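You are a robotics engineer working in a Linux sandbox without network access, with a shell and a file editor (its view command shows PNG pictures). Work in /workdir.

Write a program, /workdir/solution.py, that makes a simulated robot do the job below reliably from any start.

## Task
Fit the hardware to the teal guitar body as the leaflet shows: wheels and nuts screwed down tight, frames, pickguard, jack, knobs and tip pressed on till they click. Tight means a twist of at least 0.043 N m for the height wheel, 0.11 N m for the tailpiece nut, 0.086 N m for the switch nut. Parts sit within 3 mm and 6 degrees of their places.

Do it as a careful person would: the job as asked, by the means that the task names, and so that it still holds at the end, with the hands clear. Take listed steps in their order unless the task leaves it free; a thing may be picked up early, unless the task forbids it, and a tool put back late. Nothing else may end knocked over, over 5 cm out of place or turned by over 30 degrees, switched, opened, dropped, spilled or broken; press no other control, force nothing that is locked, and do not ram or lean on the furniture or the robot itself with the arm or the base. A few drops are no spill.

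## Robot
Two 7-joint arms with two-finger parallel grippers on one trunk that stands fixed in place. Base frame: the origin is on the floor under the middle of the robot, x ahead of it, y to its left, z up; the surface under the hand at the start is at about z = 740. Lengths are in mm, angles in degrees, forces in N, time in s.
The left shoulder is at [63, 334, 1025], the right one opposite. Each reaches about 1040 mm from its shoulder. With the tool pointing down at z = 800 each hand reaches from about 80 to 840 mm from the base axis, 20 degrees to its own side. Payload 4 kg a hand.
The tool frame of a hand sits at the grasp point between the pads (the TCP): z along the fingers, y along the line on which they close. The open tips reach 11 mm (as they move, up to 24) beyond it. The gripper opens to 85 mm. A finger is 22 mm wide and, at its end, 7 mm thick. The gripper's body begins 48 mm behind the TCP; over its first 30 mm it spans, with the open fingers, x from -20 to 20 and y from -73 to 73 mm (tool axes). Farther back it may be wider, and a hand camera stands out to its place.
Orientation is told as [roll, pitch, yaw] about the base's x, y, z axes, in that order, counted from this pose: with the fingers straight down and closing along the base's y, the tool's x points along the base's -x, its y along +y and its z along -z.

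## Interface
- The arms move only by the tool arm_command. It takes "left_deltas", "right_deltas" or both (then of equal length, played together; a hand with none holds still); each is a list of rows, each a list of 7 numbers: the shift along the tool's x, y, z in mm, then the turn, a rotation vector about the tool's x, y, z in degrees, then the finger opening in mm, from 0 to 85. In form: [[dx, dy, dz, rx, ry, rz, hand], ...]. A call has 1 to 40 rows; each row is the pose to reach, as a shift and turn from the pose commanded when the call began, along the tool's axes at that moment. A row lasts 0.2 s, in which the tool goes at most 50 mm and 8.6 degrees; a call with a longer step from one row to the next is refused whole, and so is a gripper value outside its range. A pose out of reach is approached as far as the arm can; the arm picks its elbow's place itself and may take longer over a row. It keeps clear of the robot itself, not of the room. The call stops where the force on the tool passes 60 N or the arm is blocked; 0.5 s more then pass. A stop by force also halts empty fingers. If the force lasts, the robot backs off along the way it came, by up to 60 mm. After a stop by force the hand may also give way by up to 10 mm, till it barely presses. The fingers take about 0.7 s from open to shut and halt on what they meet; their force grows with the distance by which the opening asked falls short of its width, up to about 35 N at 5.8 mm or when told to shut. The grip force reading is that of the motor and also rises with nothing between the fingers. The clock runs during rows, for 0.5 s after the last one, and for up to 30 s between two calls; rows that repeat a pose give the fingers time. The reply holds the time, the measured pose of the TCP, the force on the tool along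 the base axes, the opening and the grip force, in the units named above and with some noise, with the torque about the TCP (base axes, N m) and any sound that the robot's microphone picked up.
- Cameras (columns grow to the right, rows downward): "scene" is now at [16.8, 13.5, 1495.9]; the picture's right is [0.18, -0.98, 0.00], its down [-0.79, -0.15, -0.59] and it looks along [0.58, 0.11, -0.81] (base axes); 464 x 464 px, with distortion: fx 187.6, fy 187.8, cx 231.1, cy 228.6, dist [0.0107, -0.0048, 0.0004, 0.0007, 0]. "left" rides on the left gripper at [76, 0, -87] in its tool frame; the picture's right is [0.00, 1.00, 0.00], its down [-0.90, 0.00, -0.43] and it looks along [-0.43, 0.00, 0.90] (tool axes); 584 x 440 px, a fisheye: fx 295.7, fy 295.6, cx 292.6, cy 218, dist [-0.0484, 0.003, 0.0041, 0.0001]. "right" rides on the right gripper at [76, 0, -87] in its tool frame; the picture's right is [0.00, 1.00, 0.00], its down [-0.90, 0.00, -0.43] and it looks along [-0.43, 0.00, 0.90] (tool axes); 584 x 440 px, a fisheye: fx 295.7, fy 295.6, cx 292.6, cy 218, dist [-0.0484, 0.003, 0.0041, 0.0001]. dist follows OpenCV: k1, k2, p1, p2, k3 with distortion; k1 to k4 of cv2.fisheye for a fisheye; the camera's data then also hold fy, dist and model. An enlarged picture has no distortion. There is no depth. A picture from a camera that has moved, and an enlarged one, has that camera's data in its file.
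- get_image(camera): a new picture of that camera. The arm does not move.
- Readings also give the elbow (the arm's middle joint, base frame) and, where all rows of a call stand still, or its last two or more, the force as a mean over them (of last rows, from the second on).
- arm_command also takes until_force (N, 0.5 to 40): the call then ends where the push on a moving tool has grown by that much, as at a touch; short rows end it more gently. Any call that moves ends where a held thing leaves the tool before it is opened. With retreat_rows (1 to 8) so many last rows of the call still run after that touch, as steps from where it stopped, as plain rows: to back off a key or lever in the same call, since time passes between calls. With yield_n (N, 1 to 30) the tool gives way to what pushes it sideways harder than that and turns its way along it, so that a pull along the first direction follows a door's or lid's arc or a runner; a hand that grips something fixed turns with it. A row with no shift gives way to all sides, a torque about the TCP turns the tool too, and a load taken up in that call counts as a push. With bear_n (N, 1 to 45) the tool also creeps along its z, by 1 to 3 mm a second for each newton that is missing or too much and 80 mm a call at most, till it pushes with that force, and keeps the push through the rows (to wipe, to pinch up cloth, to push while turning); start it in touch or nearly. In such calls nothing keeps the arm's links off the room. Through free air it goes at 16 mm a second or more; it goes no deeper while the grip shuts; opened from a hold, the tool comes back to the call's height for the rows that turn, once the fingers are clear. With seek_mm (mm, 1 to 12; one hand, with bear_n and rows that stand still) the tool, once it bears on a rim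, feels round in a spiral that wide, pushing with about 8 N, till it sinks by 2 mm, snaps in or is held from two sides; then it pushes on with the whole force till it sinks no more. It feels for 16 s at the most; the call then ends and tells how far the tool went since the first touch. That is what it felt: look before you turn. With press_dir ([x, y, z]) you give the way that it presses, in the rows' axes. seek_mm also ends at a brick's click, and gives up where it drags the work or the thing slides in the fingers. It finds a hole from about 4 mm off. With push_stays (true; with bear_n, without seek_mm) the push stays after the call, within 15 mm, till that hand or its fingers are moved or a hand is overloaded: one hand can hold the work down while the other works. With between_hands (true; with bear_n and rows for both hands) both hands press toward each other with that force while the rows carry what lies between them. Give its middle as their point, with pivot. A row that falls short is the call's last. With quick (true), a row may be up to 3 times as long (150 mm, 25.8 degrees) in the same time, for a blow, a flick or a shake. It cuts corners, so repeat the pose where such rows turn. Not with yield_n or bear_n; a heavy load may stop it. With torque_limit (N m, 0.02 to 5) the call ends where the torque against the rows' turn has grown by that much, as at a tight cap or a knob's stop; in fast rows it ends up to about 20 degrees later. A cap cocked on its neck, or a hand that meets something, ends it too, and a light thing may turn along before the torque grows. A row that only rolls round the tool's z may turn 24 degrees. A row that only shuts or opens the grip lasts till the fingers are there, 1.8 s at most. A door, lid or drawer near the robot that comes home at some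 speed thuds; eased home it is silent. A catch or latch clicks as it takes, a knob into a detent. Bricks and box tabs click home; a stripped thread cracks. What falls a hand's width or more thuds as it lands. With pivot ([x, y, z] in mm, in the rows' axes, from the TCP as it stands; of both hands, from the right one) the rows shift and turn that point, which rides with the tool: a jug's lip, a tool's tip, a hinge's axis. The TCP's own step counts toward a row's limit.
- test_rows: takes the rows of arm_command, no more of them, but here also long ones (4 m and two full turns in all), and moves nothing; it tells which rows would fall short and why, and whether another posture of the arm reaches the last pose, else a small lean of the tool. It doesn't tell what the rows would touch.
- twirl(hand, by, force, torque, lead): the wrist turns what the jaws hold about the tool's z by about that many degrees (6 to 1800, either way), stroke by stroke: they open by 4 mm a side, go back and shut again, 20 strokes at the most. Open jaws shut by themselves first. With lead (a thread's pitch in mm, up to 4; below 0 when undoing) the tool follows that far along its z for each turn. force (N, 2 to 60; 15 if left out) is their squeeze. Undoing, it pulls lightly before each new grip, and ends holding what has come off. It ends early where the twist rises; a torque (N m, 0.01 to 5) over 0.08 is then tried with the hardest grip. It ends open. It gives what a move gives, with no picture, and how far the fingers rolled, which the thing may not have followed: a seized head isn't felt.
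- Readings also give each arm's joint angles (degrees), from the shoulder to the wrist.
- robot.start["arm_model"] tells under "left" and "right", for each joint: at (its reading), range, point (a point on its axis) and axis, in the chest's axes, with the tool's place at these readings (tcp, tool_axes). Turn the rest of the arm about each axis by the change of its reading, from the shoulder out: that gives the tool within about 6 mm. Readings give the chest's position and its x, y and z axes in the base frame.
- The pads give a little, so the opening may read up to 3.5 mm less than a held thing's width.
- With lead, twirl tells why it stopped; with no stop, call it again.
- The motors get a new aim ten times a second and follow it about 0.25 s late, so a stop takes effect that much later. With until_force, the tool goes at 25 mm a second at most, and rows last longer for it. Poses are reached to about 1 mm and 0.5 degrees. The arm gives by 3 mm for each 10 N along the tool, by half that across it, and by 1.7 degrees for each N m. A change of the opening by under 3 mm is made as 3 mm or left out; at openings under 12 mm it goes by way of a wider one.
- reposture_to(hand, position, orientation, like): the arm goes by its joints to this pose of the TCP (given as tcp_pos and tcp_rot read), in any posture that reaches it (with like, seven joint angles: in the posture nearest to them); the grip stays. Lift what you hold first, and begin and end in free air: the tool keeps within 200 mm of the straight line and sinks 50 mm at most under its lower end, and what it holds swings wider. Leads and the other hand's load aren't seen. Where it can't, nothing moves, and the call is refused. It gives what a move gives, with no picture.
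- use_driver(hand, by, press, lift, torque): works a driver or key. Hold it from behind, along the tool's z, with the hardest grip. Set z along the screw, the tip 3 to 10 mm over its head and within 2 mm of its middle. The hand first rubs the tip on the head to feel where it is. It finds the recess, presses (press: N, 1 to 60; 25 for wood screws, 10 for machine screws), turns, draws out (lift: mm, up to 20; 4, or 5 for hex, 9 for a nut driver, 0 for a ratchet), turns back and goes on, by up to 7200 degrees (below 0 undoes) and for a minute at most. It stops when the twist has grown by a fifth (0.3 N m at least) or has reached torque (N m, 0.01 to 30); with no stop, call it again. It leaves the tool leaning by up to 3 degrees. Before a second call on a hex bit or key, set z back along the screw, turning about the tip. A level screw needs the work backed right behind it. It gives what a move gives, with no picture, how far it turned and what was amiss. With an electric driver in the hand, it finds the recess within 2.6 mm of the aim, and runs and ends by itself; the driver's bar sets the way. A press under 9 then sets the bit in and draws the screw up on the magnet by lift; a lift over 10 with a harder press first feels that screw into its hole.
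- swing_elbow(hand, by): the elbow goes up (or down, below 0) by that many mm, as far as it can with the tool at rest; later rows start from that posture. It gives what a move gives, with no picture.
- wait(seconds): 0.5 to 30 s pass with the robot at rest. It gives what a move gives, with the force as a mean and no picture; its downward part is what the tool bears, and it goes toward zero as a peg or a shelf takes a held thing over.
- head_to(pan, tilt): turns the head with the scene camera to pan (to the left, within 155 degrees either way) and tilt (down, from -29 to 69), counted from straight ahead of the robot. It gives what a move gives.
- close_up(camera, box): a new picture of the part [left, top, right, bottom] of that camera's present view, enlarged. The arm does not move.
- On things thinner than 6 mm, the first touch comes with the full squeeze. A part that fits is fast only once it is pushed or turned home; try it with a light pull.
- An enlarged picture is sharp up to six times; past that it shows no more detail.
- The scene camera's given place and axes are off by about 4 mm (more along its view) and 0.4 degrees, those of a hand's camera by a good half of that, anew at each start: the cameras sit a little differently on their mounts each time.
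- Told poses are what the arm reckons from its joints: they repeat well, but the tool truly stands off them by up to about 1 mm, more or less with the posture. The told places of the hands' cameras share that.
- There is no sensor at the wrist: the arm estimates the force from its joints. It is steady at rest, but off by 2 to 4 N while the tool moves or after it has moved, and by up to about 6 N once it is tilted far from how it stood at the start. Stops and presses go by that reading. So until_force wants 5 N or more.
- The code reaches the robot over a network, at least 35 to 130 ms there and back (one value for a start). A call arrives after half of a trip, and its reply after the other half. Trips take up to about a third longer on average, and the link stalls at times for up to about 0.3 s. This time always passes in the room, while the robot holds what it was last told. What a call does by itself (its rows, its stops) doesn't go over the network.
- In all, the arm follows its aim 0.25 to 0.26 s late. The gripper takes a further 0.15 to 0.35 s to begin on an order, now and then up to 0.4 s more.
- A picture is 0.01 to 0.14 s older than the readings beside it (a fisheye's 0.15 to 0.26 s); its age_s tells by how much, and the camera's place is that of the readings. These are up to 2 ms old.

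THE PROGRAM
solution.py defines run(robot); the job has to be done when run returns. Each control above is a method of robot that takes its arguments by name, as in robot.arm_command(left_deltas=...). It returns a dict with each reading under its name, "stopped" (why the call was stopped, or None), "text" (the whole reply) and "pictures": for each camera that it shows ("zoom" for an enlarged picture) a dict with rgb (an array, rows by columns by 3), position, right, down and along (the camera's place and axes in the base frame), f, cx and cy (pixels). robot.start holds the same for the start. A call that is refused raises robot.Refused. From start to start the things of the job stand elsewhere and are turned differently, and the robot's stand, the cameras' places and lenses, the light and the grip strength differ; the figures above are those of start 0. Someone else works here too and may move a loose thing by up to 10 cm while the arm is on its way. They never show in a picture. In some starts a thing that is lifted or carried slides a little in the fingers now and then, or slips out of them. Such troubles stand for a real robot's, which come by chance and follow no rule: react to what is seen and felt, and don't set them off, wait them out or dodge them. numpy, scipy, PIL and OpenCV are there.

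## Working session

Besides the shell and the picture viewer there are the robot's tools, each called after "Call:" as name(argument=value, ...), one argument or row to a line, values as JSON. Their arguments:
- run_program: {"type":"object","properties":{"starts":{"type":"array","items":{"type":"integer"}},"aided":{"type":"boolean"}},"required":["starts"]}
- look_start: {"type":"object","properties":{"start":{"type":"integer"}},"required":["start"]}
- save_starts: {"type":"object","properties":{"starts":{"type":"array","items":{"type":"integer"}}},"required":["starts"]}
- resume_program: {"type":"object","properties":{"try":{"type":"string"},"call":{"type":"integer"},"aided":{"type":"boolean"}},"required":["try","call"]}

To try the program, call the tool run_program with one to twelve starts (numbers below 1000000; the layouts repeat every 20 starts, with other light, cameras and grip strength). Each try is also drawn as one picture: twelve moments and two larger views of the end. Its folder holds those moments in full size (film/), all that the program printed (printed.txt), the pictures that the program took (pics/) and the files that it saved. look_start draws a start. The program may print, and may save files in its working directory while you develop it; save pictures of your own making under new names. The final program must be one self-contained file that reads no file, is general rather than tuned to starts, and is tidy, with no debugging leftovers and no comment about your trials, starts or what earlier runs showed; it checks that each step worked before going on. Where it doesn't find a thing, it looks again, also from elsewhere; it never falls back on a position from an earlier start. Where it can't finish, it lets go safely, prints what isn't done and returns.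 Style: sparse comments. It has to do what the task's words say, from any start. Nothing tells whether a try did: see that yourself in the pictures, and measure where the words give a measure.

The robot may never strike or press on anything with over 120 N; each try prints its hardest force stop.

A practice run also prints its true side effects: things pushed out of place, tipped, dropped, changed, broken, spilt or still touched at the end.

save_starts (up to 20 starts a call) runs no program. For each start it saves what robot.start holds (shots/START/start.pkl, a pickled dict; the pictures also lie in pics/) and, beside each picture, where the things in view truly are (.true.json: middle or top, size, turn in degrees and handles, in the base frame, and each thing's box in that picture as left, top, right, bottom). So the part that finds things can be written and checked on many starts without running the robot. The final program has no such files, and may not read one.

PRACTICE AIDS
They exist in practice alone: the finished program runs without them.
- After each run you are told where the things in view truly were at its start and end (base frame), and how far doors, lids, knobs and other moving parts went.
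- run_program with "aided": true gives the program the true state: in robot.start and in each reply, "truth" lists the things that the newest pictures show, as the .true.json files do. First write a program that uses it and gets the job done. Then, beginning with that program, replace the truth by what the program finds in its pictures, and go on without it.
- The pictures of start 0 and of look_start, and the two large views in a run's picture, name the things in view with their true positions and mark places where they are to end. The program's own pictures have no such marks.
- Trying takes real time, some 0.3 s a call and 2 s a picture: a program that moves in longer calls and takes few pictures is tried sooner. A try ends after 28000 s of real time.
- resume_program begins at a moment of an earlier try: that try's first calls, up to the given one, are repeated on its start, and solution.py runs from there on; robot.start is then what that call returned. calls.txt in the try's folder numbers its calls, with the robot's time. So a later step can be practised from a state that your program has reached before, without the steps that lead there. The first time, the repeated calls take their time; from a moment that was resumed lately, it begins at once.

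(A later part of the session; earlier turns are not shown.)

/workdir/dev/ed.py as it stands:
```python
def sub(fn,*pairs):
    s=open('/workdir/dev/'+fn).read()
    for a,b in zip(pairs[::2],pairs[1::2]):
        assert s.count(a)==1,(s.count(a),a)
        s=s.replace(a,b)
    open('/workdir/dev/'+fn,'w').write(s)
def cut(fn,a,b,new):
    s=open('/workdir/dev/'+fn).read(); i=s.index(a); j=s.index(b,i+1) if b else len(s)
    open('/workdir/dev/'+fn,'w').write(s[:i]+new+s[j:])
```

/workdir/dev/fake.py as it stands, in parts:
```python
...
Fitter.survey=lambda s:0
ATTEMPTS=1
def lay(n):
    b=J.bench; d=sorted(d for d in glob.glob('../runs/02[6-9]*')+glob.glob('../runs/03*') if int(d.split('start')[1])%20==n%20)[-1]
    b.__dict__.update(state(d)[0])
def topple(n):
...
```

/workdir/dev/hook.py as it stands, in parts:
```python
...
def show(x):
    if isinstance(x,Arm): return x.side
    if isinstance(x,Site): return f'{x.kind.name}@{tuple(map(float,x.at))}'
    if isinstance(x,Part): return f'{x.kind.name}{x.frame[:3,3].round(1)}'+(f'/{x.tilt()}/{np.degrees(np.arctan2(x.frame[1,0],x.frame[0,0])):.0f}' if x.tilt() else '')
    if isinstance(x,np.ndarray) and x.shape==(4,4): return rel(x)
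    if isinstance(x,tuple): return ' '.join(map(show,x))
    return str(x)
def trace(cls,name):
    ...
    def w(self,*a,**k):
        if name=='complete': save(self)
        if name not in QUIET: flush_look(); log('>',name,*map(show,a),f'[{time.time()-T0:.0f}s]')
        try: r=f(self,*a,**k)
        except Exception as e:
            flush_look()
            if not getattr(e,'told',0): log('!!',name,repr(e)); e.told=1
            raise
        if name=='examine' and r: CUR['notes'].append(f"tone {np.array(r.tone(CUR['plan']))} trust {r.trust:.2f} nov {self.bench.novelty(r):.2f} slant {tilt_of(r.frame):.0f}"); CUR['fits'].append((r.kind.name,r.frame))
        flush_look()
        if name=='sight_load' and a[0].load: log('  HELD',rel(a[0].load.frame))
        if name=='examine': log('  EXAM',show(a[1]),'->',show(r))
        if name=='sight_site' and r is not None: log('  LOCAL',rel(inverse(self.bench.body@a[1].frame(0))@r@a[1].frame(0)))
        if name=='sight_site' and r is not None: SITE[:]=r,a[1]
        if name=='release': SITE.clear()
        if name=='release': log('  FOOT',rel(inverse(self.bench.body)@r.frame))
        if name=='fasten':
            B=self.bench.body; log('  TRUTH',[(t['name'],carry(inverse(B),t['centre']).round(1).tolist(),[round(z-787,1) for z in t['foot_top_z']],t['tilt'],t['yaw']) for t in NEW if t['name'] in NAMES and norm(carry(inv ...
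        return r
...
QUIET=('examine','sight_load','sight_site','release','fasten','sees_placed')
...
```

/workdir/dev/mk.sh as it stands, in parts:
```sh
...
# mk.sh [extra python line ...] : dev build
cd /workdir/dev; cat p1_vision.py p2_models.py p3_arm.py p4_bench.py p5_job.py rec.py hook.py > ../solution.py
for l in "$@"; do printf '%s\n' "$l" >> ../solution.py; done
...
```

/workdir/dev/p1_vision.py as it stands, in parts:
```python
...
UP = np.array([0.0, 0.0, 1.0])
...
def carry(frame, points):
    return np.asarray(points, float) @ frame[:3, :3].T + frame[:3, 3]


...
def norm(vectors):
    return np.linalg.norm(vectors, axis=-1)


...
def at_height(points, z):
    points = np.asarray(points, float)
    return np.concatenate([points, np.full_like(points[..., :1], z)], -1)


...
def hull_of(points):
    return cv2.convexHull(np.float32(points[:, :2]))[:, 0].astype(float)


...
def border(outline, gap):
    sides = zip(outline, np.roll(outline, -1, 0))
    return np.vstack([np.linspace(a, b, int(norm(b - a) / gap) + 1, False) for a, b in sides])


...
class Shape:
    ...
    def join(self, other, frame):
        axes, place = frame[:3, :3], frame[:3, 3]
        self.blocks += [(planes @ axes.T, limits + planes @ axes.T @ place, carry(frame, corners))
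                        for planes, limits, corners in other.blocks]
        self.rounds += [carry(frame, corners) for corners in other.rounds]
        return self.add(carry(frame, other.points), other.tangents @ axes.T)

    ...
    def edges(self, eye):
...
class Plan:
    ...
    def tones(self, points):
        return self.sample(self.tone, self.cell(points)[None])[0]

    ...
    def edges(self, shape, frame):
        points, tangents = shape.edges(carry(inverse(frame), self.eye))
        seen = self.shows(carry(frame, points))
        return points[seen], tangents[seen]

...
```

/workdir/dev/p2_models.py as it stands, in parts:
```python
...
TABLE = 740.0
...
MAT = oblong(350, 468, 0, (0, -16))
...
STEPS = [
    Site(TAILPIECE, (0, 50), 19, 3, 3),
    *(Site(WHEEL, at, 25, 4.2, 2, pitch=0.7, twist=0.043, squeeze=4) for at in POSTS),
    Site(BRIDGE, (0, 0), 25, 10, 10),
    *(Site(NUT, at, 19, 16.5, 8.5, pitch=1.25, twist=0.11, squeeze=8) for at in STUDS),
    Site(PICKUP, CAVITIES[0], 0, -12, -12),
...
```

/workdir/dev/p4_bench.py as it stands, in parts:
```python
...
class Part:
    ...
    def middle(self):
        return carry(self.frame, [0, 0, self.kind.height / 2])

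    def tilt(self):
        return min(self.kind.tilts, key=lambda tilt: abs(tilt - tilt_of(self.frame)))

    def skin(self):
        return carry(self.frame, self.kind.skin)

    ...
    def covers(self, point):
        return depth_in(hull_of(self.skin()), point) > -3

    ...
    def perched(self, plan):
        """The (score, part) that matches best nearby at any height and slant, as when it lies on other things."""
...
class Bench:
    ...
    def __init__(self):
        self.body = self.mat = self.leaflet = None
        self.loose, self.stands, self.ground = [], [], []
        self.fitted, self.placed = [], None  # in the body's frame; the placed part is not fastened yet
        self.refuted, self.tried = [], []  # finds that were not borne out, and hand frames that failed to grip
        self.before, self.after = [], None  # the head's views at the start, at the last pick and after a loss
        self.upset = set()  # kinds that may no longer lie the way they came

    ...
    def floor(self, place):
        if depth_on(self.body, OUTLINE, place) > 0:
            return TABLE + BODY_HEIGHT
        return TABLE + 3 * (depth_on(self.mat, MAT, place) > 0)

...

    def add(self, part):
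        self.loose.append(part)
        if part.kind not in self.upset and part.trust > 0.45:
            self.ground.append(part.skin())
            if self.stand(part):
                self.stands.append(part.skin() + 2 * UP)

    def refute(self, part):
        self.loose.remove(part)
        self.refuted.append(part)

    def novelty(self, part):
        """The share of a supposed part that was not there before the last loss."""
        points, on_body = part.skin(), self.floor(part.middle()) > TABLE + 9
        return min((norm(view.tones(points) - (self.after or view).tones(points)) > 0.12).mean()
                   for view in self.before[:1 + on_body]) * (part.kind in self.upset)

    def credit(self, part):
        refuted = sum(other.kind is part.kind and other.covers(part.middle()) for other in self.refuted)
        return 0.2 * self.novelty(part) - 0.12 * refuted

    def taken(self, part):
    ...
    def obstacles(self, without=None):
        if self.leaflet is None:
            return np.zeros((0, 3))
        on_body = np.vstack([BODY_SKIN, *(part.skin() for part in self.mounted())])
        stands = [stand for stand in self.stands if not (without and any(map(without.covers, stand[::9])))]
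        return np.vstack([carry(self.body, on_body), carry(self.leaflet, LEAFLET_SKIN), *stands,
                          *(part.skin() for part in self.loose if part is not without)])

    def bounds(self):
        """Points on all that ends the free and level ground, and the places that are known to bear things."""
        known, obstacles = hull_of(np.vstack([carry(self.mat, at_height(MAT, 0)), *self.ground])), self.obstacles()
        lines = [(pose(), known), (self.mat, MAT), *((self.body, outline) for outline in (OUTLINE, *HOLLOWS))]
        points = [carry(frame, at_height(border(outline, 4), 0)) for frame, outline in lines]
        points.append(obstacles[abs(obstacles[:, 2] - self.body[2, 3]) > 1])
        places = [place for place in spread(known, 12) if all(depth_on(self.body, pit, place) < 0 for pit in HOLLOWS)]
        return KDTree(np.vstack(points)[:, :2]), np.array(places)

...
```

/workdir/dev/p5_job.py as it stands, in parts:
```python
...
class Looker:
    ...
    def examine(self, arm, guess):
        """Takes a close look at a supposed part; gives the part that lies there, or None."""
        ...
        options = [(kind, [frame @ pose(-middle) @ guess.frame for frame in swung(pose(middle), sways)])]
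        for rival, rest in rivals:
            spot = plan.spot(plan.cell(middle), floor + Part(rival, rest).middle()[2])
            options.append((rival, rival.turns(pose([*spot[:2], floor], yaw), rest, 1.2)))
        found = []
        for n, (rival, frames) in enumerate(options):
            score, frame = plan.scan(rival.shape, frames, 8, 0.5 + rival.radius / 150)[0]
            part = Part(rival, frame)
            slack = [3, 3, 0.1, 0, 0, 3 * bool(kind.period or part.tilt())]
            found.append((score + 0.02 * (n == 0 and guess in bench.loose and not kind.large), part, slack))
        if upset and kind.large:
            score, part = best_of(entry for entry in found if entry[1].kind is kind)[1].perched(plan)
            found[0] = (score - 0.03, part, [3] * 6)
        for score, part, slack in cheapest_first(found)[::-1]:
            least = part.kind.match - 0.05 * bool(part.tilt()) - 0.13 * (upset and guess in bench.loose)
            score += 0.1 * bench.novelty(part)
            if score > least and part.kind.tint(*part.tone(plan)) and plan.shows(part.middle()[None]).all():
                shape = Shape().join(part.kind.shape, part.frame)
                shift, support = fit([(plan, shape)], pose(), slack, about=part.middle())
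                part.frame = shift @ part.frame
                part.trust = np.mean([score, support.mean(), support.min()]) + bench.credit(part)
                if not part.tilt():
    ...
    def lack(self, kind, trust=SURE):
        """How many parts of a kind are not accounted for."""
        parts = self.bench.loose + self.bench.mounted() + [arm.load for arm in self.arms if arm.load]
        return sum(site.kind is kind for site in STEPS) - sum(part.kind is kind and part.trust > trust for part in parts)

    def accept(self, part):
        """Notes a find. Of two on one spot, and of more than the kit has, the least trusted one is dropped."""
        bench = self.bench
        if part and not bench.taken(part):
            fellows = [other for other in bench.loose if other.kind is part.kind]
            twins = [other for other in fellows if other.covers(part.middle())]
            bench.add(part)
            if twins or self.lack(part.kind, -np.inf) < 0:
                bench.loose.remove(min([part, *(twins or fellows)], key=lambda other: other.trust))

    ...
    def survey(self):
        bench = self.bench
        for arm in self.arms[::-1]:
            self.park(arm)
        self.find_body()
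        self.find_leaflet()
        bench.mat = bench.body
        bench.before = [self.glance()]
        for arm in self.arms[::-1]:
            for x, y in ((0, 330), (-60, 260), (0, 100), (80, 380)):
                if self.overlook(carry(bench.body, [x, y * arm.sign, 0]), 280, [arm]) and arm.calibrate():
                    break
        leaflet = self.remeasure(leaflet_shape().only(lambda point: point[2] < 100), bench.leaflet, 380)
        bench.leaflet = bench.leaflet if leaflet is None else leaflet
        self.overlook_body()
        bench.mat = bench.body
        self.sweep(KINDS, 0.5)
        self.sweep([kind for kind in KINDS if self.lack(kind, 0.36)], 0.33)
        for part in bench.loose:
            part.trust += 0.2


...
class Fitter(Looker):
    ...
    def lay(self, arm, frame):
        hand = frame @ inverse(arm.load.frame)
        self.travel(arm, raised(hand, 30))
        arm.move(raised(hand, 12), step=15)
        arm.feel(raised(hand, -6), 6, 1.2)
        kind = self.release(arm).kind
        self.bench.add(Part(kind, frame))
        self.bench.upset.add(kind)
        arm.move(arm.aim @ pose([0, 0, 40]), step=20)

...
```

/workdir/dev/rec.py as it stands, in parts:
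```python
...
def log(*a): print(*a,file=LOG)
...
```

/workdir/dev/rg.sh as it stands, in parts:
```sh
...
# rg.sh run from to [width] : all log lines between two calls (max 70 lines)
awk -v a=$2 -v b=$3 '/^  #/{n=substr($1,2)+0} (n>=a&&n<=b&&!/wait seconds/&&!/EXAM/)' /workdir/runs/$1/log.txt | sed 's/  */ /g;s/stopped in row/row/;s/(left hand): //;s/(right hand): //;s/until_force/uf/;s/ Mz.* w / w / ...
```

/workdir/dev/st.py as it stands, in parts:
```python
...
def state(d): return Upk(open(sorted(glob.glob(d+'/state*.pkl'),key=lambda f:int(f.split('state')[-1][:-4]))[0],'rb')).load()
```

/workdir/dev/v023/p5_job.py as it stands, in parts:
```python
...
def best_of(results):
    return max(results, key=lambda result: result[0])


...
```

```bash
cd /workdir/dev; cat > ev.sh <<'E'
#!/bin/sh
# ev.sh RUN_startN pattern [width]: event lines of one step (from its '> complete' on)
awk -v p="$2" '/^> complete|^TOPPLE/{on=($0~p)} on' /workdir/runs/$1/log.txt | grep -E '^(!!|TOPPLE|DROP|> (pick|lay|set_down|insert|sweep|resume))|EXAM.*-> [a-z]|FOOT|snap|LOOK.*examine.*fit|sees_placed' | sed -E 's/  */ /g; s/\[[0-9]+s\]//; s/ [a-z ]*@\([^)]*\)$//; s/EXAM.*->/ =/; s/tone \[[^]]*\]//; s/ LOOK//; s/Setback//; s/<[^>]*>//g; s/^ (#[0-9]+) .*heard/\1/' | cut -c1-${3:-110}
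E
./ev.sh 033_start140 . | head -50; grep -c "" ../runs/033_start140/log.txt; grep -E "^> (sweep|complete)" ../runs/033_start140/log.txt | sed 's/<[^>]*>/K/g' | cut -c1-100; tail -1 ../runs/033_start140/log.txt
```

```text
> sweep [.Kind object at 0x7fc2da9b5d30>] 0.33 
> pick left tailpiece[621. 493.1 740. ] tailpiece@(0.0, 50.0) 
 102 examine taice:0.69 fit 0.28  trust 0.46 nov 0.00 slant 0
  = tailpiece[621. 492.4 740. ]
> insert left tailpiece@(0.0, 50.0) 
 FOOT [-0.61 50.46 2.74] [0.02 0.21 0.07]
 118 sees_placed taice:0.82
> sweep [.Kind object at 0x7fc2da8d3460>] 0.33 
> pick left height wheel[764.9 322.6 740. ] height wheel@(-37.0, 0.0) 
 123 examine heiel:0.79 taiut:0.44 fit 0.83  trust 0.84 nov 0.00 slant 0
  = height wheel[765. 322.8 740. ]
DROP height wheel[764.9 323.1 752.3] rel [167. 241. -35.]
!! pick ('dropped')
 139 examine heiel:0.88 heiel:0.88 fit 0.81  trust 0.85 nov 0.00 slant 0
  = height wheel[764.9 323.2 740. ]
> sweep [.Kind object at 0x7fc2da8d3460>] 0.33 
> pick left height wheel[764.9 323.2 740. ] height wheel@(-37.0, 0.0) 
 144 examine heiel:0.79 heiel:0.79 fit 0.82  trust 0.84 nov 0.00 slant 0
  = height wheel[764.5 323.2 740. ]
> insert left height wheel@(-37.0, 0.0) 
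 FOOT [-37.07 -0.2 3.81] [ 0.08 -0.1 -29.66]
 160 sees_placed heiel:0.82
> sweep [.Kind object at 0x7fc2d6bf0a50>] 0.33 
> pick left pickup[ 462.8 -231. 740. ] pickup@(0.0, -50.0) 
 165 examine picup:0.81 fit 0.68  trust 0.77 nov 0.00 slant 0
  = pickup[ 462. -229.5 740. ]
> insert left pickup@(0.0, -50.0) 
DROP pickup[576.1 32.8 818.3] rel [-22. -49. 31.]
!! insert ('dropped')
 181 examine picup:0.87 picup:0.87 fit 0.25  trust 0.65 nov 0.30 slant 175
  = pickup[597.4 32.7 801. ]/180/0
> sweep [.Kind object at 0x7fc2d6bf0a50>] 0.33 
> pick right pickup[597.4 32.7 801. ]/180/0 pickup@(0.0, -50.0) 
 187 examine picup:0.75 picup:0.73 fit 0.10  trust 0.45 nov 0.33 slant 62
  = pickup[598.3 22.5 785.8]/90/-178
!! pick ('the pickup was not where it had been seen')
 199 examine picup:0.76 picup:0.75 fit 0.06  trust 0.35 nov 0.17 slant 91
  = pickup[598.9 24.6 783. ]/90/-180
 201 examine picup:0.86 picup:0.86 fit 0.47  trust 0.92 nov 1.00 slant 0
  = pickup[568.2 -9. 787. ]
> sweep [.Kind object at 0x7fc2d6bf0a50>] 0.33 
> pick left pickup[568.2 -9. 787. ] pickup@(0.0, -50.0) 
 204 examine picup:0.84 picup:0.84 fit 0.61  trust 0.98 nov 1.00 slant 0
  = pickup[567.9 -8.5 787. ]
> insert left pickup@(0.0, -50.0) 
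 FOOT [ -0.17 -49.65 -11.74] [-0.02 -0.04 -0.05]
 220 sees_placed picup:0.82
320
> sweep [K.Kind object at 0x7fc2da9b5d30>, K.Kind object at 0x7fc2da8d3460>, K.Kind object at 0x7fc2
> sweep [] 0.33 [140s]
> complete tailpiece@(0.0, 50.0) [140s]
> sweep [K.Kind object at 0x7fc2da9b5d30>] 0.33 [140s]
> complete height wheel@(-37.0, 0.0) [170s]
> sweep [K.Kind object at 0x7fc2da8d3460>] 0.33 [170s]
> sweep [K.Kind object at 0x7fc2da8d3460>] 0.33 [211s]
> complete pickup@(0.0, -50.0) [267s]
> sweep [K.Kind object at 0x7fc2d6bf0a50>] 0.33 [267s]
> sweep [K.Kind object at 0x7fc2d6bf0a50>] 0.33 [324s]
> sweep [K.Kind object at 0x7fc2d6bf0a50>] 0.33 [395s]
real 469.50971364974976 fitted 3 missing []
```

```bash
cd /workdir/dev; python3 - <<'E'
exec(open('ed.py').read())
cut('p4_bench.py',"    def add(self, part):","    def refute(","")
sub('p4_bench.py',"        self.loose, self.stands, self.ground = [], [], []\n","        self.loose, self.origins = [], []  # where the parts lie, and where they lay at first\n",
"""        return 0.2 * self.novelty(part) - 0.12 * refuted
""","""        stayed = any(other.kind is part.kind and other.covers(part.middle()) for other in self.origins)
        return 0.4 * (max(self.novelty(part), 0.7 * stayed) - 0.5) * bool(self.after) - 0.12 * refuted
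""",
"""        points, on_body = part.skin(), self.floor(part.middle()) > TABLE + 9
        return min((norm(view.tones(points) - (self.after or view).tones(points)) > 0.12).mean()
                   for view in self.before[:1 + on_body]) * (part.kind in self.upset)
""","""        points, on_body = part.skin(), self.floor(part.middle()) > TABLE + 9
        return min((norm(view.tones(points) - (self.after or view).tones(points)) > 0.12).mean()
                   for view in self.before[:1 + on_body])
""",
"""    def credit(self, part):
""","""    def credit(self, part):
        \"\"\"What speaks for or against a supposed part, besides its edges.\"\"\"
""",
"        stands = [stand for stand in self.stands if not","        stands = [part.skin() + 2 * UP for part in self.origins if part.kind.stand]\n        stands = [stand for stand in stands if not",
"""        known, obstacles = hull_of(np.vstack([carry(self.mat, at_height(MAT, 0)), *self.ground])), self.obstacles()
""","""        known = hull_of(np.vstack([carry(self.mat, at_height(MAT, 0)), *(part.skin() for part in self.origins)]))
""",
"""        points = [carry(frame, at_height(border(outline, 4), 0)) for frame, outline in lines]
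""","""        points, obstacles = [carry(frame, at_height(border(line, 4), 0)) for frame, line in lines], self.obstacles()
""")
sub('p5_job.py',"            bench.add(part)\n            if twins","            bench.loose.append(part)\n            if twins",
"self.bench.add(Part(kind, frame))","self.bench.loose.append(Part(kind, frame))",
"            part.trust += 0.2\n","            bench.origins.append(Part(part.kind, part.frame))\n            part.trust += 0.2\n",
"""        if upset and kind.large:
            score, part = best_of(entry for entry in found if entry[1].kind is kind)[1].perched(plan)
            found[0] = (score - 0.03, part, [3] * 6)
""","",
"""            slack = [3, 3, 0.1, 0, 0, 3 * bool(kind.period or part.tilt())]
            found.append((score + 0.02 * (n == 0 and guess in bench.loose and not kind.large), part, slack))
""","""            roving = upset and rival is kind and kind.large
            if n or not roving:
                slack = [3, 3, 0.1, 0, 0, 3 * bool(kind.period or part.tilt())]
                found.append((score + 0.02 * (n == 0 and guess in bench.loose), part, slack))
            if roving and score > 0.3:
                score, part = part.perched(plan)
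                if part.middle()[2] > floor + (5 if part.tilt() else -2):
                    found.append((score - 0.03, part, [3] * 6))
""")
sub('hook.py',"    if isinstance(x,tuple):","    if isinstance(x,list): return ','.join(k.name for k in x if JOB.lack(k))[:60]\n    if isinstance(x,tuple):",
"        if name not in QUIET:","        if name not in QUIET and not (name=='sweep' and not any(map(self.lack,a[0]))):")
sub('fake.py',"    b.__dict__.update(state(d)[0])","    b.__dict__.update(state(d)[0]); b.origins=[Part(p.kind,p.frame) for p in b.loose]",
"ATTEMPTS=1","ATTEMPTS=1\nfor s_ in STEPS: s_.seat=min(s_.seat,s_.caught-2.6)")
E
python3 fake.py 0 7 103 112 2>&1 | grep -v "^   " ; ./mk.sh "$(cat x6.py)"
```

```text
0 20 sim 909 cpu 17
7 20 sim 925 cpu 15
103 20 sim 1354 cpu 23
112 20 sim 1338 cpu 21
```

Call:
run_program(
  starts=[141,142,143,144,145,146,147,148,149,150],
  aided=true,
)

```text
start 141: the program ran to its end; ended at 1927 s after 1153 calls; force stops 0; side effects: none; picture: runs/034_start141/film.png
truly, at the start (base frame, mm): cream pickup middle [382.0, -163.0, 753.0], turned 17.0 degrees; black pickup middle [422.0, -289.0, 753.0], turned 85.0 degrees; guitar bridge middle [398.0, 530.0, 747.0], turned 119.0 degrees; tailpiece middle [569.0, 462.0, 748.0], turned -4.0 degrees; control plate middle [641.0, 501.0, 753.0], turned -105.0 degrees; switch ring middle [765.0, -245.0, 753.0], turned -127.0 degrees; pickup frame middle [858.0, -148.0, 744.0], turned -109.0 degrees; pickup frame middle [553.0, -182.0, 744.0], turned -117.0 degrees; height wheel middle [384.0, 383.0, 744.0], turned -93.0 degrees; tailpiece nut middle [450.0, 612.0, 747.0], turned 21.0 degrees; height wheel middle [526.0, 458.0, 744.0], turned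 136.0 degrees; tailpiece nut middle [446.0, 417.0, 747.0], turned -5.0 degrees; gold dome knob middle [352.0, 143.0, 749.0], turned 48.0 degrees; gold dome knob middle [738.0, 539.0, 749.0], turned -1.0 degrees; gold dome knob middle [508.0, 373.0, 749.0], turned -39.0 degrees; gold dome knob middle [496.0, 530.0, 749.0], turned -70.0 degrees
truly, at the end (base frame, mm): cream pickup middle [548.0, 82.0, 788.0], turned 91.0 degrees; black pickup middle [548.0, -5.0, 788.0], turned 90.0 degrees; guitar bridge middle [495.0, 400.0, 747.0], turned -75.0 degrees; tailpiece middle [548.0, 182.0, 798.0], turned -90.0 degrees; control plate middle [445.0, 207.0, 788.0], turned 90.0 degrees; switch ring middle [636.0, -14.0, 788.0], turned -112.0 degrees; pickup frame middle [548.0, -4.0, 791.0], turned -90.0 degrees; pickup frame middle [548.0, 82.0, 791.0], turned 90.0 degrees; height wheel middle [585.0, 132.0, 795.0], turned -123.0 degrees; tailpiece nut middle [507.0, 182.0, 811.0], turned -29.0 degrees; height wheel middle [511.0, 132.0, 795.0], turned 91.0 degrees; tailpiece nut middle [495.0, 341.0, 752.0], turned 23.0 degrees; gold dome knob middle [445.0, 229.0, 799.0], turned 63.0 degrees; gold dome knob middle [445.0, 273.0, 799.0], turned -22.0 degrees; gold dome knob middle [445.0, 185.0, 799.0], turned -74.0 degrees; gold dome knob middle [445.0, 141.0, 799.0], turned -115.0 degrees
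SKIPPED bridge@(0.0, 0.0) the bridge was not found
SKIPPED tailpiece nut@(41.0, 50.0) the tailpiece nut was not where it had been seen

start 142: the program ran to its end; ended at 1209 s after 688 calls; force stops 0; side effects: none; picture: runs/034_start142/film.png
truly, at the start (base frame, mm): cream pickup middle [394.0, -153.0, 753.0], turned 103.0 degrees; black pickup middle [314.0, -163.0, 753.0], turned 163.0 degrees; guitar bridge middle [428.0, 664.0, 747.0], turned 69.0 degrees; tailpiece middle [454.0, 434.0, 748.0], turned -89.0 degrees; control plate middle [624.0, 504.0, 753.0], turned -79.0 degrees; switch ring middle [652.0, -287.0, 753.0], turned -58.0 degrees; pickup frame middle [542.0, -153.0, 744.0], turned 168.0 degrees; pickup frame middle [502.0, -285.0, 744.0], turned -168.0 degrees; height wheel middle [389.0, 532.0, 744.0], turned 175.0 degrees; tailpiece nut middle [827.0, 480.0, 747.0], turned -49.0 degrees; height wheel middle [332.0, 559.0, 744.0], turned -41.0 degrees; tailpiece nut middle [343.0, 494.0, 747.0], turned -35.0 degrees; gold dome knob middle [557.0, 632.0, 749.0], turned 133.0 degrees; gold dome knob middle [307.0, 333.0, 749.0], turned -11.0 degrees; gold dome knob middle [423.0, 479.0, 749.0], turned 112.0 degrees; gold dome knob middle [485.0, 593.0, 749.0], turned 31.0 degrees
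truly, at the end (base frame, mm): cream pickup middle [498.0, 132.0, 788.0], turned 90.0 degrees; black pickup middle [497.0, 46.0, 788.0], turned 90.0 degrees; guitar bridge middle [498.0, 182.0, 806.0], turned -90.0 degrees; tailpiece middle [498.0, 232.0, 798.0], turned -90.0 degrees; control plate middle [624.0, 504.0, 753.0], turned -79.0 degrees; switch ring middle [652.0, -287.0, 753.0], turned -58.0 degrees; pickup frame middle [541.0, -154.0, 744.0], turned 168.0 degrees; pickup frame middle [502.0, -285.0, 744.0], turned -168.0 degrees; height wheel middle [461.0, 182.0, 795.0], turned 125.0 degrees; tailpiece nut middle [539.0, 232.0, 811.0], turned -56.0 degrees; height wheel middle [535.0, 182.0, 795.0], turned -87.0 degrees; tailpiece nut middle [457.0, 232.0, 811.0], turned -70.0 degrees; gold dome knob middle [557.0, 632.0, 749.0], turned 133.0 degrees; gold dome knob middle [307.0, 333.0, 749.0], turned -11.0 degrees; gold dome knob middle [423.0, 479.0, 749.0], turned 112.0 degrees; gold dome knob middle [485.0, 593.0, 749.0], turned 31.0 degrees
SKIPPED height wheel@(-37.0, 0.0) there is no room to set the height wheel down
SKIPPED pickguard@(-78.0, -104.5) the fingers did not close on the pickguard
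FAILED

start 143: the program ran to its end; ended at 2327 s after 1341 calls; force stops 0; side effects: gb ring on the floor; picture: runs/034_start143/film.png
truly, at the start (base frame, mm): cream pickup middle [480.0, -395.0, 753.0], turned 135.0 degrees; black pickup middle [337.0, -293.0, 753.0], turned 63.0 degrees; guitar bridge middle [374.0, 490.0, 747.0], turned 69.0 degrees; tailpiece middle [418.0, 352.0, 748.0], turned 79.0 degrees; control plate middle [581.0, 397.0, 753.0], turned -93.0 degrees; switch ring middle [560.0, -380.0, 753.0], turned -78.0 degrees; pickup frame middle [461.0, -233.0, 744.0], turned -78.0 degrees; pickup frame middle [445.0, -315.0, 744.0], turned -96.0 degrees; height wheel middle [315.0, 572.0, 744.0], turned -128.0 degrees; tailpiece nut middle [514.0, 595.0, 747.0], turned -146.0 degrees; height wheel middle [258.0, 483.0, 744.0], turned -81.0 degrees; tailpiece nut middle [512.0, 341.0, 747.0], turned 155.0 degrees; gold dome knob middle [295.0, 334.0, 749.0], turned 122.0 degrees; gold dome knob middle [482.0, 539.0, 749.0], turned 152.0 degrees; gold dome knob middle [293.0, 619.0, 749.0], turned 76.0 degrees; gold dome knob middle [515.0, 424.0, 749.0], turned 103.0 degrees
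truly, at the end (base frame, mm): cream pickup middle [448.0, 33.0, 788.0], turned 90.0 degrees; black pickup middle [449.0, -53.0, 788.0], turned 90.0 degrees; guitar bridge middle [448.0, 82.0, 806.0], turned 90.0 degrees; tailpiece middle [449.0, 132.0, 798.0], turned 90.0 degrees; control plate middle [345.0, 158.0, 788.0], turned 90.0 degrees; switch ring middle [243.0, -660.0, 1.0], turned -152.0 degrees; pickup frame middle [448.0, 38.0, 798.0], turned -87.0 degrees; pickup frame middle [448.0, -54.0, 791.0], turned -90.0 degrees; height wheel middle [485.0, 82.0, 795.0], turned 34.0 degrees; tailpiece nut middle [489.0, 132.0, 811.0], turned 152.0 degrees; height wheel middle [411.0, 82.0, 795.0], turned -157.0 degrees; tailpiece nut middle [407.0, 132.0, 811.0], turned 124.0 degrees; gold dome knob middle [345.0, 224.0, 799.0], turned 92.0 degrees; gold dome knob middle [345.0, 136.0, 799.0], turned 80.0 degrees; gold dome knob middle [345.0, 180.0, 799.0], turned 1.0 degrees; gold dome knob middle [345.0, 92.0, 799.0], turned 56.0 degrees
SKIPPED pickup frame@(0.0, -50.0) there is no room to set the pickup frame down
SKIPPED switch ring@(88.0, -147.0) the fingers did not close on the switch ring
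SKIPPED switch tip@(88.0, -147.0) the switch tip was not found

start 144: the program ran to its end; ended at 1720 s after 1060 calls; force stops 0; side effects: none; picture: runs/034_start144/film.png
truly, at the start (base frame, mm): cream pickup middle [534.0, -241.0, 753.0], turned -105.0 degrees; black pickup middle [352.0, -306.0, 753.0], turned -90.0 degrees; guitar bridge middle [756.0, 437.0, 747.0], turned -98.0 degrees; tailpiece middle [514.0, 571.0, 748.0], turned 143.0 degrees; control plate middle [616.0, 451.0, 753.0], turned -92.0 degrees; switch ring middle [667.0, -321.0, 753.0], turned -68.0 degrees; pickup frame middle [399.0, -214.0, 744.0], turned 123.0 degrees; pickup frame middle [821.0, -224.0, 744.0], turned -73.0 degrees; height wheel middle [717.0, 386.0, 744.0], turned -73.0 degrees; tailpiece nut middle [347.0, 629.0, 747.0], turned 163.0 degrees; height wheel middle [541.0, 425.0, 744.0], turned -157.0 degrees; tailpiece nut middle [519.0, 487.0, 747.0], turned 101.0 degrees; gold dome knob middle [396.0, 487.0, 749.0], turned 138.0 degrees; gold dome knob middle [422.0, 578.0, 749.0], turned -155.0 degrees; gold dome knob middle [459.0, 404.0, 749.0], turned 133.0 degrees; gold dome knob middle [367.0, 440.0, 749.0], turned 96.0 degrees
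truly, at the end (base frame, mm): cream pickup middle [498.0, 82.0, 788.0], turned -90.0 degrees; black pickup middle [498.0, -4.0, 788.0], turned -90.0 degrees; guitar bridge middle [499.0, 132.0, 806.0], turned -90.0 degrees; tailpiece middle [499.0, 182.0, 798.0], turned 90.0 degrees; control plate middle [395.0, 208.0, 788.0], turned 90.0 degrees; switch ring middle [680.0, -271.0, 741.0], turned -74.0 degrees; pickup frame middle [498.0, 82.0, 791.0], turned 90.0 degrees; pickup frame middle [498.0, -4.0, 791.0], turned -90.0 degrees; tailpiece nut middle [539.0, 182.0, 811.0], turned 98.0 degrees; tailpiece nut middle [457.0, 182.0, 811.0], turned 57.0 degrees; gold dome knob middle [395.0, 186.0, 799.0], turned 93.0 degrees; gold dome knob middle [395.0, 274.0, 799.0], turned 125.0 degrees; gold dome knob middle [395.0, 142.0, 799.0], turned 86.0 degrees; gold dome knob middle [395.0, 230.0, 799.0], turned 66.0 degrees; switch nut middle [536.0, -305.0, 744.0], turned -131.0 degrees; switch tip middle [731.0, -130.0, 749.0], turned -2.0 degrees
SKIPPED switch ring@(88.0, -147.0) the fingers did not close on the switch ring
FAILED

start 145: the program ran to its end; ended at 2173 s after 1430 calls; force stops 0; side effects: none; picture: runs/034_start145/film.png
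truly, at the start (base frame, mm): cream pickup middle [522.0, -189.0, 753.0], turned -27.0 degrees; black pickup middle [378.0, -188.0, 753.0], turned 128.0 degrees; guitar bridge middle [399.0, 473.0, 747.0], turned 173.0 degrees; tailpiece middle [441.0, 637.0, 748.0], turned 73.0 degrees; control plate middle [577.0, 449.0, 753.0], turned -92.0 degrees; switch ring middle [675.0, -329.0, 753.0], turned -81.0 degrees; pickup frame middle [748.0, -274.0, 744.0], turned -15.0 degrees; pickup frame middle [505.0, -315.0, 744.0], turned 100.0 degrees; height wheel middle [456.0, 579.0, 744.0], turned -81.0 degrees; tailpiece nut middle [745.0, 527.0, 747.0], turned -82.0 degrees; height wheel middle [637.0, 392.0, 744.0], turned 98.0 degrees; tailpiece nut middle [455.0, 423.0, 747.0], turned 141.0 degrees; gold dome knob middle [706.0, 328.0, 749.0], turned 173.0 degrees; gold dome knob middle [507.0, 507.0, 749.0], turned 55.0 degrees; gold dome knob middle [464.0, 511.0, 749.0], turned -89.0 degrees; gold dome knob middle [351.0, 479.0, 749.0], turned 44.0 degrees
truly, at the end (base frame, mm): cream pickup middle [498.0, 83.0, 788.0], turned -90.0 degrees; black pickup middle [498.0, -4.0, 788.0], turned 91.0 degrees; guitar bridge middle [498.0, 132.0, 806.0], turned 90.0 degrees; tailpiece middle [498.0, 182.0, 798.0], turned 90.0 degrees; control plate middle [395.0, 207.0, 788.0], turned 90.0 degrees; switch ring middle [602.0, -78.0, 788.0], turned -51.0 degrees; pickup frame middle [498.0, -4.0, 791.0], turned -90.0 degrees; pickup frame middle [498.0, 82.0, 791.0], turned 90.0 degrees; tailpiece nut middle [457.0, 182.0, 811.0], turned -81.0 degrees; tailpiece nut middle [426.0, 380.0, 747.0], turned -104.0 degrees; gold dome knob middle [395.0, 185.0,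 799.0], turned 148.0 degrees; gold dome knob middle [395.0, 273.0, 799.0], turned 120.0 degrees; gold dome knob middle [395.0, 141.0, 799.0], turned -141.0 degrees; gold dome knob middle [395.0, 229.0, 799.0], turned -1.0 degrees; switch nut middle [586.0, -15.0, 799.0], turned 25.0 degrees; switch tip middle [586.0, -15.0, 810.0], turned 133.0 degrees
SKIPPED tailpiece nut@(41.0, 50.0) the tailpiece nut was not where it had been seen
SKIPPED jack@(75.0, 128.0) the jack was not where it had been seen
SKIPPED switch ring@(88.0, -147.0) the switch ring was not found

start 146: the program ran to its end; ended at 2334 s after 1323 calls; force stops 0; side effects: none; picture: runs/034_start146/film.png
truly, at the start (base frame, mm): cream pickup middle [460.0, -331.0, 753.0], turned -85.0 degrees; black pickup middle [467.0, -446.0, 753.0], turned -86.0 degrees; guitar bridge middle [653.0, 434.0, 747.0], turned -150.0 degrees; tailpiece middle [556.0, 354.0, 748.0], turned 63.0 degrees; control plate middle [723.0, 296.0, 753.0], turned -90.0 degrees; switch ring middle [708.0, -491.0, 753.0], turned -111.0 degrees; pickup frame middle [636.0, -341.0, 744.0], turned -32.0 degrees; pickup frame middle [612.0, -464.0, 744.0], turned -155.0 degrees; height wheel middle [534.0, 236.0, 744.0], turned -16.0 degrees; tailpiece nut middle [429.0, 513.0, 747.0], turned -76.0 degrees; height wheel middle [788.0, 230.0, 744.0], turned -175.0 degrees; tailpiece nut middle [418.0, 362.0, 747.0], turned 172.0 degrees; gold dome knob middle [646.0, 258.0, 749.0], turned 43.0 degrees; gold dome knob middle [526.0, 438.0, 749.0], turned -3.0 degrees; gold dome knob middle [464.0, 292.0, 749.0], turned -54.0 degrees; gold dome knob middle [424.0, 408.0, 749.0], turned 15.0 degrees
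truly, at the end (base frame, mm): cream pickup middle [598.0, -67.0, 788.0], turned 91.0 degrees; black pickup middle [598.0, -154.0, 788.0], turned -90.0 degrees; guitar bridge middle [598.0, -18.0, 806.0], turned -90.0 degrees; tailpiece middle [599.0, 33.0, 798.0], turned -90.0 degrees; control plate middle [495.0, 57.0, 788.0], turned 90.0 degrees; switch ring middle [686.0, -164.0, 788.0], turned -152.0 degrees; pickup frame middle [598.0, -68.0, 791.0], turned -90.0 degrees; pickup frame middle [617.0, -298.0, 746.0], turned -47.0 degrees; height wheel middle [561.0, -18.0, 795.0], turned -46.0 degrees; tailpiece nut middle [557.0, 32.0, 811.0], turned -135.0 degrees; height wheel middle [635.0, -18.0, 795.0], turned 135.0 degrees; tailpiece nut middle [639.0, 32.0, 811.0], turned 146.0 degrees; gold dome knob middle [495.0, 124.0, 799.0], turned 30.0 degrees; gold dome knob middle [495.0, 80.0, 799.0], turned -46.0 degrees; gold dome knob middle [495.0, -8.0, 799.0], turned -83.0 degrees; gold dome knob middle [495.0, 36.0, 799.0], turned -30.0 degrees
SKIPPED pickup frame@(0.0, -136.0) the pickup frame was not where it had been seen
SKIPPED switch tip@(88.0, -147.0) the switch tip did not click

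start 147: the program ran to its end; ended at 1720 s after 1085 calls; force stops 0; side effects: none; picture: runs/034_start147/film.png
truly, at the start (base frame, mm): cream pickup middle [543.0, -270.0, 753.0], turned -90.0 degrees; black pickup middle [418.0, -351.0, 753.0], turned -173.0 degrees; guitar bridge middle [637.0, 395.0, 747.0], turned -57.0 degrees; tailpiece middle [647.0, 493.0, 748.0], turned -16.0 degrees; control plate middle [748.0, 386.0, 753.0], turned -102.0 degrees; switch ring middle [718.0, -422.0, 753.0], turned -76.0 degrees; pickup frame middle [849.0, -385.0, 744.0], turned 12.0 degrees; pickup frame middle [573.0, -404.0, 744.0], turned 94.0 degrees; height wheel middle [436.0, 310.0, 744.0], turned 50.0 degrees; tailpiece nut middle [506.0, 466.0, 747.0], turned 33.0 degrees; height wheel middle [511.0, 510.0, 744.0], turned -153.0 degrees; tailpiece nut middle [573.0, 503.0, 747.0], turned -166.0 degrees; gold dome knob middle [479.0, 381.0, 749.0], turned -29.0 degrees; gold dome knob middle [403.0, 258.0, 749.0], turned 60.0 degrees; gold dome knob middle [662.0, 295.0, 749.0], turned -88.0 degrees; gold dome knob middle [557.0, 315.0, 749.0], turned -134.0 degrees
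truly, at the end (base frame, mm): cream pickup middle [598.0, -18.0, 788.0], turned -90.0 degrees; black pickup middle [598.0, -104.0, 788.0], turned -90.0 degrees; guitar bridge middle [597.0, 32.0, 806.0], turned -90.0 degrees; tailpiece middle [598.0, 82.0, 798.0], turned -90.0 degrees; control plate middle [495.0, 107.0, 788.0], turned 90.0 degrees; switch ring middle [725.0, -247.0, 741.0], turned -59.0 degrees; pickup frame middle [598.0, -104.0, 791.0], turned 89.0 degrees; pickup frame middle [598.0, -18.0, 791.0], turned 90.0 degrees; tailpiece nut middle [547.0, 397.0, 749.0], turned -2.0 degrees; height wheel middle [635.0, 32.0, 795.0], turned 169.0 degrees; tailpiece nut middle [557.0, 82.0, 811.0], turned 150.0 degrees; gold dome knob middle [495.0, 86.0, 799.0], turned -59.0 degrees; gold dome knob middle [495.0, 130.0, 799.0], turned 44.0 degrees; gold dome knob middle [495.0, 174.0, 799.0], turned 27.0 degrees; gold dome knob middle [495.0, 42.0, 799.0], turned -164.0 degrees; switch nut middle [650.0, -290.0, 744.0], turned -41.0 degrees
SKIPPED tailpiece nut@(41.0, 50.0) no hand can get at the tailpiece nut
SKIPPED switch ring@(88.0, -147.0) the fingers did not close on the switch ring
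FAILED

start 148: the program ran to its end; ended at 2533 s after 1612 calls; force stops 0; side effects: none; picture: runs/034_start148/film.png
truly, at the start (base frame, mm): cream pickup middle [465.0, -269.0, 753.0], turned -175.0 degrees; black pickup middle [399.0, -387.0, 753.0], turned -114.0 degrees; guitar bridge middle [686.0, 513.0, 747.0], turned -126.0 degrees; tailpiece middle [506.0, 328.0, 748.0], turned 0.0 degrees; control plate middle [778.0, 293.0, 753.0], turned -94.0 degrees; switch ring middle [742.0, -410.0, 753.0], turned -65.0 degrees; pickup frame middle [553.0, -289.0, 744.0], turned -92.0 degrees; pickup frame middle [516.0, -387.0, 744.0], turned -87.0 degrees; height wheel middle [580.0, 360.0, 744.0], turned -113.0 degrees; tailpiece nut middle [498.0, 500.0, 747.0], turned -36.0 degrees; height wheel middle [409.0, 576.0, 744.0], turned -171.0 degrees; tailpiece nut middle [429.0, 400.0, 747.0], turned -179.0 degrees; gold dome knob middle [480.0, 428.0, 749.0], turned -90.0 degrees; gold dome knob middle [445.0, 315.0, 749.0], turned 175.0 degrees; gold dome knob middle [597.0, 405.0, 749.0], turned -109.0 degrees; gold dome knob middle [374.0, 283.0, 749.0], turned -149.0 degrees
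truly, at the end (base frame, mm): cream pickup middle [547.0, -18.0, 788.0], turned -90.0 degrees; black pickup middle [548.0, -103.0, 788.0], turned -89.0 degrees; guitar bridge middle [535.0, 53.0, 794.0], turned 69.0 degrees; tailpiece middle [548.0, 82.0, 798.0], turned 90.0 degrees; control plate middle [445.0, 107.0, 788.0], turned 90.0 degrees; switch ring middle [690.0, -246.0, 741.0], turned -42.0 degrees; pickup frame middle [548.0, -18.0, 791.0], turned -90.0 degrees; pickup frame middle [548.0, -104.0, 791.0], turned -90.0 degrees; height wheel middle [511.0, 32.0, 795.0], turned -157.0 degrees; tailpiece nut middle [507.0, 82.0, 811.0], turned -111.0 degrees; height wheel middle [585.0, 32.0, 795.0], turned 123.0 degrees; tailpiece nut middle [589.0, 82.0, 811.0], turned 151.0 degrees; gold dome knob middle [445.0, 130.0, 799.0], turned 44.0 degrees; gold dome knob middle [445.0, 42.0, 799.0], turned 145.0 degrees; gold dome knob middle [445.0, 174.0, 799.0], turned -153.0 degrees; gold dome knob middle [374.0, 283.0, 749.0], turned -149.0 degrees
SKIPPED bridge@(0.0, 0.0) no hand can get at the bridge
SKIPPED knob@(-103.0, 53.5) the knob was not where it had been seen
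SKIPPED switch ring@(88.0, -147.0) the fingers did not close on the switch ring
FAILED

start 149: the program ran to its end; ended at 3479 s after 2012 calls; force stops 0; side effects: none; picture: runs/034_start149/film.png
truly, at the start (base frame, mm): cream pickup middle [415.0, -266.0, 753.0], turned -179.0 degrees; black pickup middle [344.0, -254.0, 753.0], turned -176.0 degrees; guitar bridge middle [480.0, 604.0, 747.0], turned -7.0 degrees; tailpiece middle [357.0, 528.0, 748.0], turned -85.0 degrees; control plate middle [621.0, 502.0, 753.0], turned -60.0 degrees; switch ring middle [712.0, -207.0, 753.0], turned -109.0 degrees; pickup frame middle [490.0, -162.0, 744.0], turned -87.0 degrees; pickup frame middle [521.0, -246.0, 744.0], turned -60.0 degrees; height wheel middle [535.0, 591.0, 744.0], turned 116.0 degrees; tailpiece nut middle [486.0, 531.0, 747.0], turned -169.0 degrees; height wheel middle [363.0, 476.0, 744.0], turned -100.0 degrees; tailpiece nut middle [354.0, 438.0, 747.0], turned 107.0 degrees; gold dome knob middle [710.0, 544.0, 749.0], turned -86.0 degrees; gold dome knob middle [528.0, 407.0, 749.0], turned 31.0 degrees; gold dome knob middle [445.0, 454.0, 749.0], turned -117.0 degrees; gold dome knob middle [401.0, 428.0, 749.0], turned -146.0 degrees
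truly, at the end (base frame, mm): cream pickup middle [496.0, 81.0, 788.0], turned -91.0 degrees; black pickup middle [495.0, -5.0, 788.0], turned 89.0 degrees; guitar bridge middle [496.0, 131.0, 806.0], turned -90.0 degrees; tailpiece middle [481.0, 207.0, 797.0], turned -92.0 degrees; control plate middle [394.0, 208.0, 788.0], turned -91.0 degrees; switch ring middle [671.0, -129.0, 743.0], turned -97.0 degrees; pickup frame middle [496.0, 81.0, 791.0], turned -91.0 degrees; pickup frame middle [531.0, -95.0, 774.0], turned 166.0 degrees; height wheel middle [460.0, 132.0, 795.0], turned 44.0 degrees; tailpiece nut middle [456.0, 182.0, 811.0], turned 148.0 degrees; height wheel middle [534.0, 131.0, 795.0], turned -146.0 degrees; tailpiece nut middle [538.0, 181.0, 811.0], turned 55.0 degrees; gold dome knob middle [395.0, 230.0, 799.0], turned -124.0 degrees; gold dome knob middle [394.0, 142.0, 799.0], turned 2.0 degrees; gold dome knob middle [394.0, 186.0, 799.0], turned -162.0 degrees; gold dome knob middle [395.0, 274.0, 799.0], turned -164.0 degrees
SKIPPED tailpiece@(0.0, 50.0) the tailpiece was not found
SKIPPED pickguard@(-78.0, -104.5) the pickguard was not where it had been seen
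SKIPPED pickup frame@(0.0, -136.0) the pickup frame was not found
SKIPPED jack@(75.0, 128.0) the jack was not where it had been seen
SKIPPED switch ring@(88.0, -147.0) the switch ring was not found
SKIPPED switch tip@(88.0, -147.0) the switch tip was not found

start 150: the program ran to its end; ended at 2807 s after 1685 calls; force stops 0; side effects: none; picture: runs/034_start150/film.png
truly, at the start (base frame, mm): cream pickup middle [378.0, -263.0, 753.0], turned 29.0 degrees; black pickup middle [478.0, -282.0, 753.0], turned -120.0 degrees; guitar bridge middle [417.0, 509.0, 747.0], turned 1.0 degrees; tailpiece middle [521.0, 359.0, 748.0], turned -148.0 degrees; control plate middle [675.0, 369.0, 753.0], turned -89.0 degrees; switch ring middle [590.0, -444.0, 753.0], turned -90.0 degrees; pickup frame middle [505.0, -389.0, 744.0], turned 73.0 degrees; pickup frame middle [577.0, -283.0, 744.0], turned -21.0 degrees; height wheel middle [597.0, 316.0, 744.0], turned -52.0 degrees; tailpiece nut middle [726.0, 335.0, 747.0], turned 48.0 degrees; height wheel middle [467.0, 472.0, 744.0], turned -108.0 degrees; tailpiece nut middle [538.0, 491.0, 747.0], turned -71.0 degrees; gold dome knob middle [442.0, 361.0, 749.0], turned -105.0 degrees; gold dome knob middle [620.0, 510.0, 749.0], turned 62.0 degrees; gold dome knob middle [439.0, 318.0, 749.0], turned 8.0 degrees; gold dome knob middle [619.0, 370.0, 749.0], turned 116.0 degrees
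truly, at the end (base frame, mm): cream pickup middle [548.0, -18.0, 788.0], turned 90.0 degrees; black pickup middle [495.0, -248.0, 754.0], turned 61.0 degrees; guitar bridge middle [548.0, 32.0, 804.0], turned -90.0 degrees; tailpiece middle [520.0, 360.0, 748.0], turned -148.0 degrees; control plate middle [445.0, 108.0, 788.0], turned 90.0 degrees; switch ring middle [636.0, -116.0, 788.0], turned -59.0 degrees; pickup frame middle [548.0, -18.0, 791.0], turned 90.0 degrees; pickup frame middle [548.0, -104.0, 791.0], turned -90.0 degrees; tailpiece nut middle [507.0, 82.0, 811.0], turned 18.0 degrees; height wheel middle [527.0, 346.0, 760.0], turned -121.0 degrees; tailpiece nut middle [589.0, 82.0, 811.0], turned -129.0 degrees; gold dome knob middle [445.0, 85.0, 799.0], turned -129.0 degrees; gold dome knob middle [445.0, 173.0, 799.0], turned 25.0 degrees; gold dome knob middle [445.0, 41.0, 799.0], turned -54.0 degrees; gold dome knob middle [445.0, 129.0, 799.0], turned 95.0 degrees; switch nut middle [636.0, -115.0, 799.0], turned 175.0 degrees
truly, parts that move: blue card box right lid wing turns from 90 (shut) to 0 (open) degrees: 0 at the start, 0 to 0 on the way, 0 at the end
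SKIPPED tailpiece@(0.0, 50.0) the tailpiece was not where it had been seen
SKIPPED height wheel@(37.0, 0.0) the height wheel was not where it had been seen
SKIPPED pickup@(0.0, -136.0) no hand can get at the pickup
SKIPPED jack@(75.0, 128.0) the jack was not where it had been seen
```

```bash
cd /workdir/dev
grep -c ^DROP ../runs/034*/log.txt | sed 's/.*://' | tr '\n' ' '; for s in 142 144; do tail -5 ../runs/034_start$s/log.txt | head -3 | cut -c1-200; done; awk '/^> complete switch ring/{on=1} on' ../runs/034_start147/log.txt | grep -E "^  #|^!!" | grep -v wait | sed 's/  */ /g;s/ Mz.* w / w /;s/q7.*ez [0-9]*//' | grep -B2 -A1 "2r w0" | sed -n 5,22p | cut -c1-190
```

```text
14 8 17 16 13 14 14 14 16 15   File "solution.py", line 777, in follow
    raise Setback(f"the {self.side} arm fell short: {stopped or 'out of reach'}")
<run_path>.Setback: the right arm fell short: stopped in row 3 (right hand): the held thing left the tool; the commanded pose is now the measured one
  File "solution.py", line 777, in follow
    raise Setback(f"the {self.side} arm fell short: {stopped or 'out of reach'}")
<run_path>.Setback: the right arm fell short: stopped in row 3 (right hand): the held thing left the tool; the commanded pose is now the measured one
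--
 #1009 1564.5 r 3r w45 > 713.6 -250.9 788.7 | -0.1 0.0 135.1 F -0.6 -1.2 0.9 w 46.8 0.1 
 #1010 1566.5 r 7r w45 until_force=9 > 713.3 -250.3 764.1 | -0.3 0.0 135.2 F -2.0 -2.3 4.0 w 46.8 0.1 
 #1011 1568.1 r 2r w0 > 713.9 -250.8 765.9 | -0.1 0.0 135.1 F -1.2 -1.5 5.1 w 0.0 30.4 
!! pick Setback('the fingers did not close on the switch ring')
--
 #1039 1620.2 r 3r w45 > 713.3 -250.2 788.7 | 0.1 -0.1 -90.0 F -0.5 -2.0 0.2 w 44.7 0.0 
 #1040 1622.1 r 7r w45 until_force=9 > 713.2 -250.4 762.0 | 0.0 -0.1 -90.0 F -1.2 -1.2 1.3 w 44.7 0.0 
 #1041 1623.9 r 2r w0 > 713.5 -249.8 765.7 | 0.1 0.3 -90.1 F -2.6 -1.2 5.6 w 0.0 30.9 
!! pick Setback('the fingers did not close on the switch ring')
--
 #1061 1667.7 r 3r w45 > 717.9 -251.0 789.1 | 0.2 -0.1 105.1 F -0.5 -1.2 0.3 w 45.2 0.2 
 #1062 1669.7 r 7r w45 until_force=9 > 718.0 -251.2 762.5 | 0.2 -0.1 105.1 F -0.8 -1.9 0.6 w 45.2 0.0 
 #1063 1671.6 r 2r w0 > 718.6 -251.5 765.6 | -0.2 0.0 105.1 F -1.1 -2.0 5.0 w 0.0 31.0 
!! pick Setback('the fingers did not close on the switch ring')
--
 #1082 1714.9 r 3r w45 > 718.2 -249.8 788.9 | -0.1 0.0 -60.2 F -0.6 -1.1 1.0 w 45.2 0.1 
 #1083 1716.8 r 7r w45 until_force=9 > 718.7 -250.1 762.5 | -0.1 0.0 -60.2 F -0.6 -1.7 0.8 w 45.2 0.0 
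```

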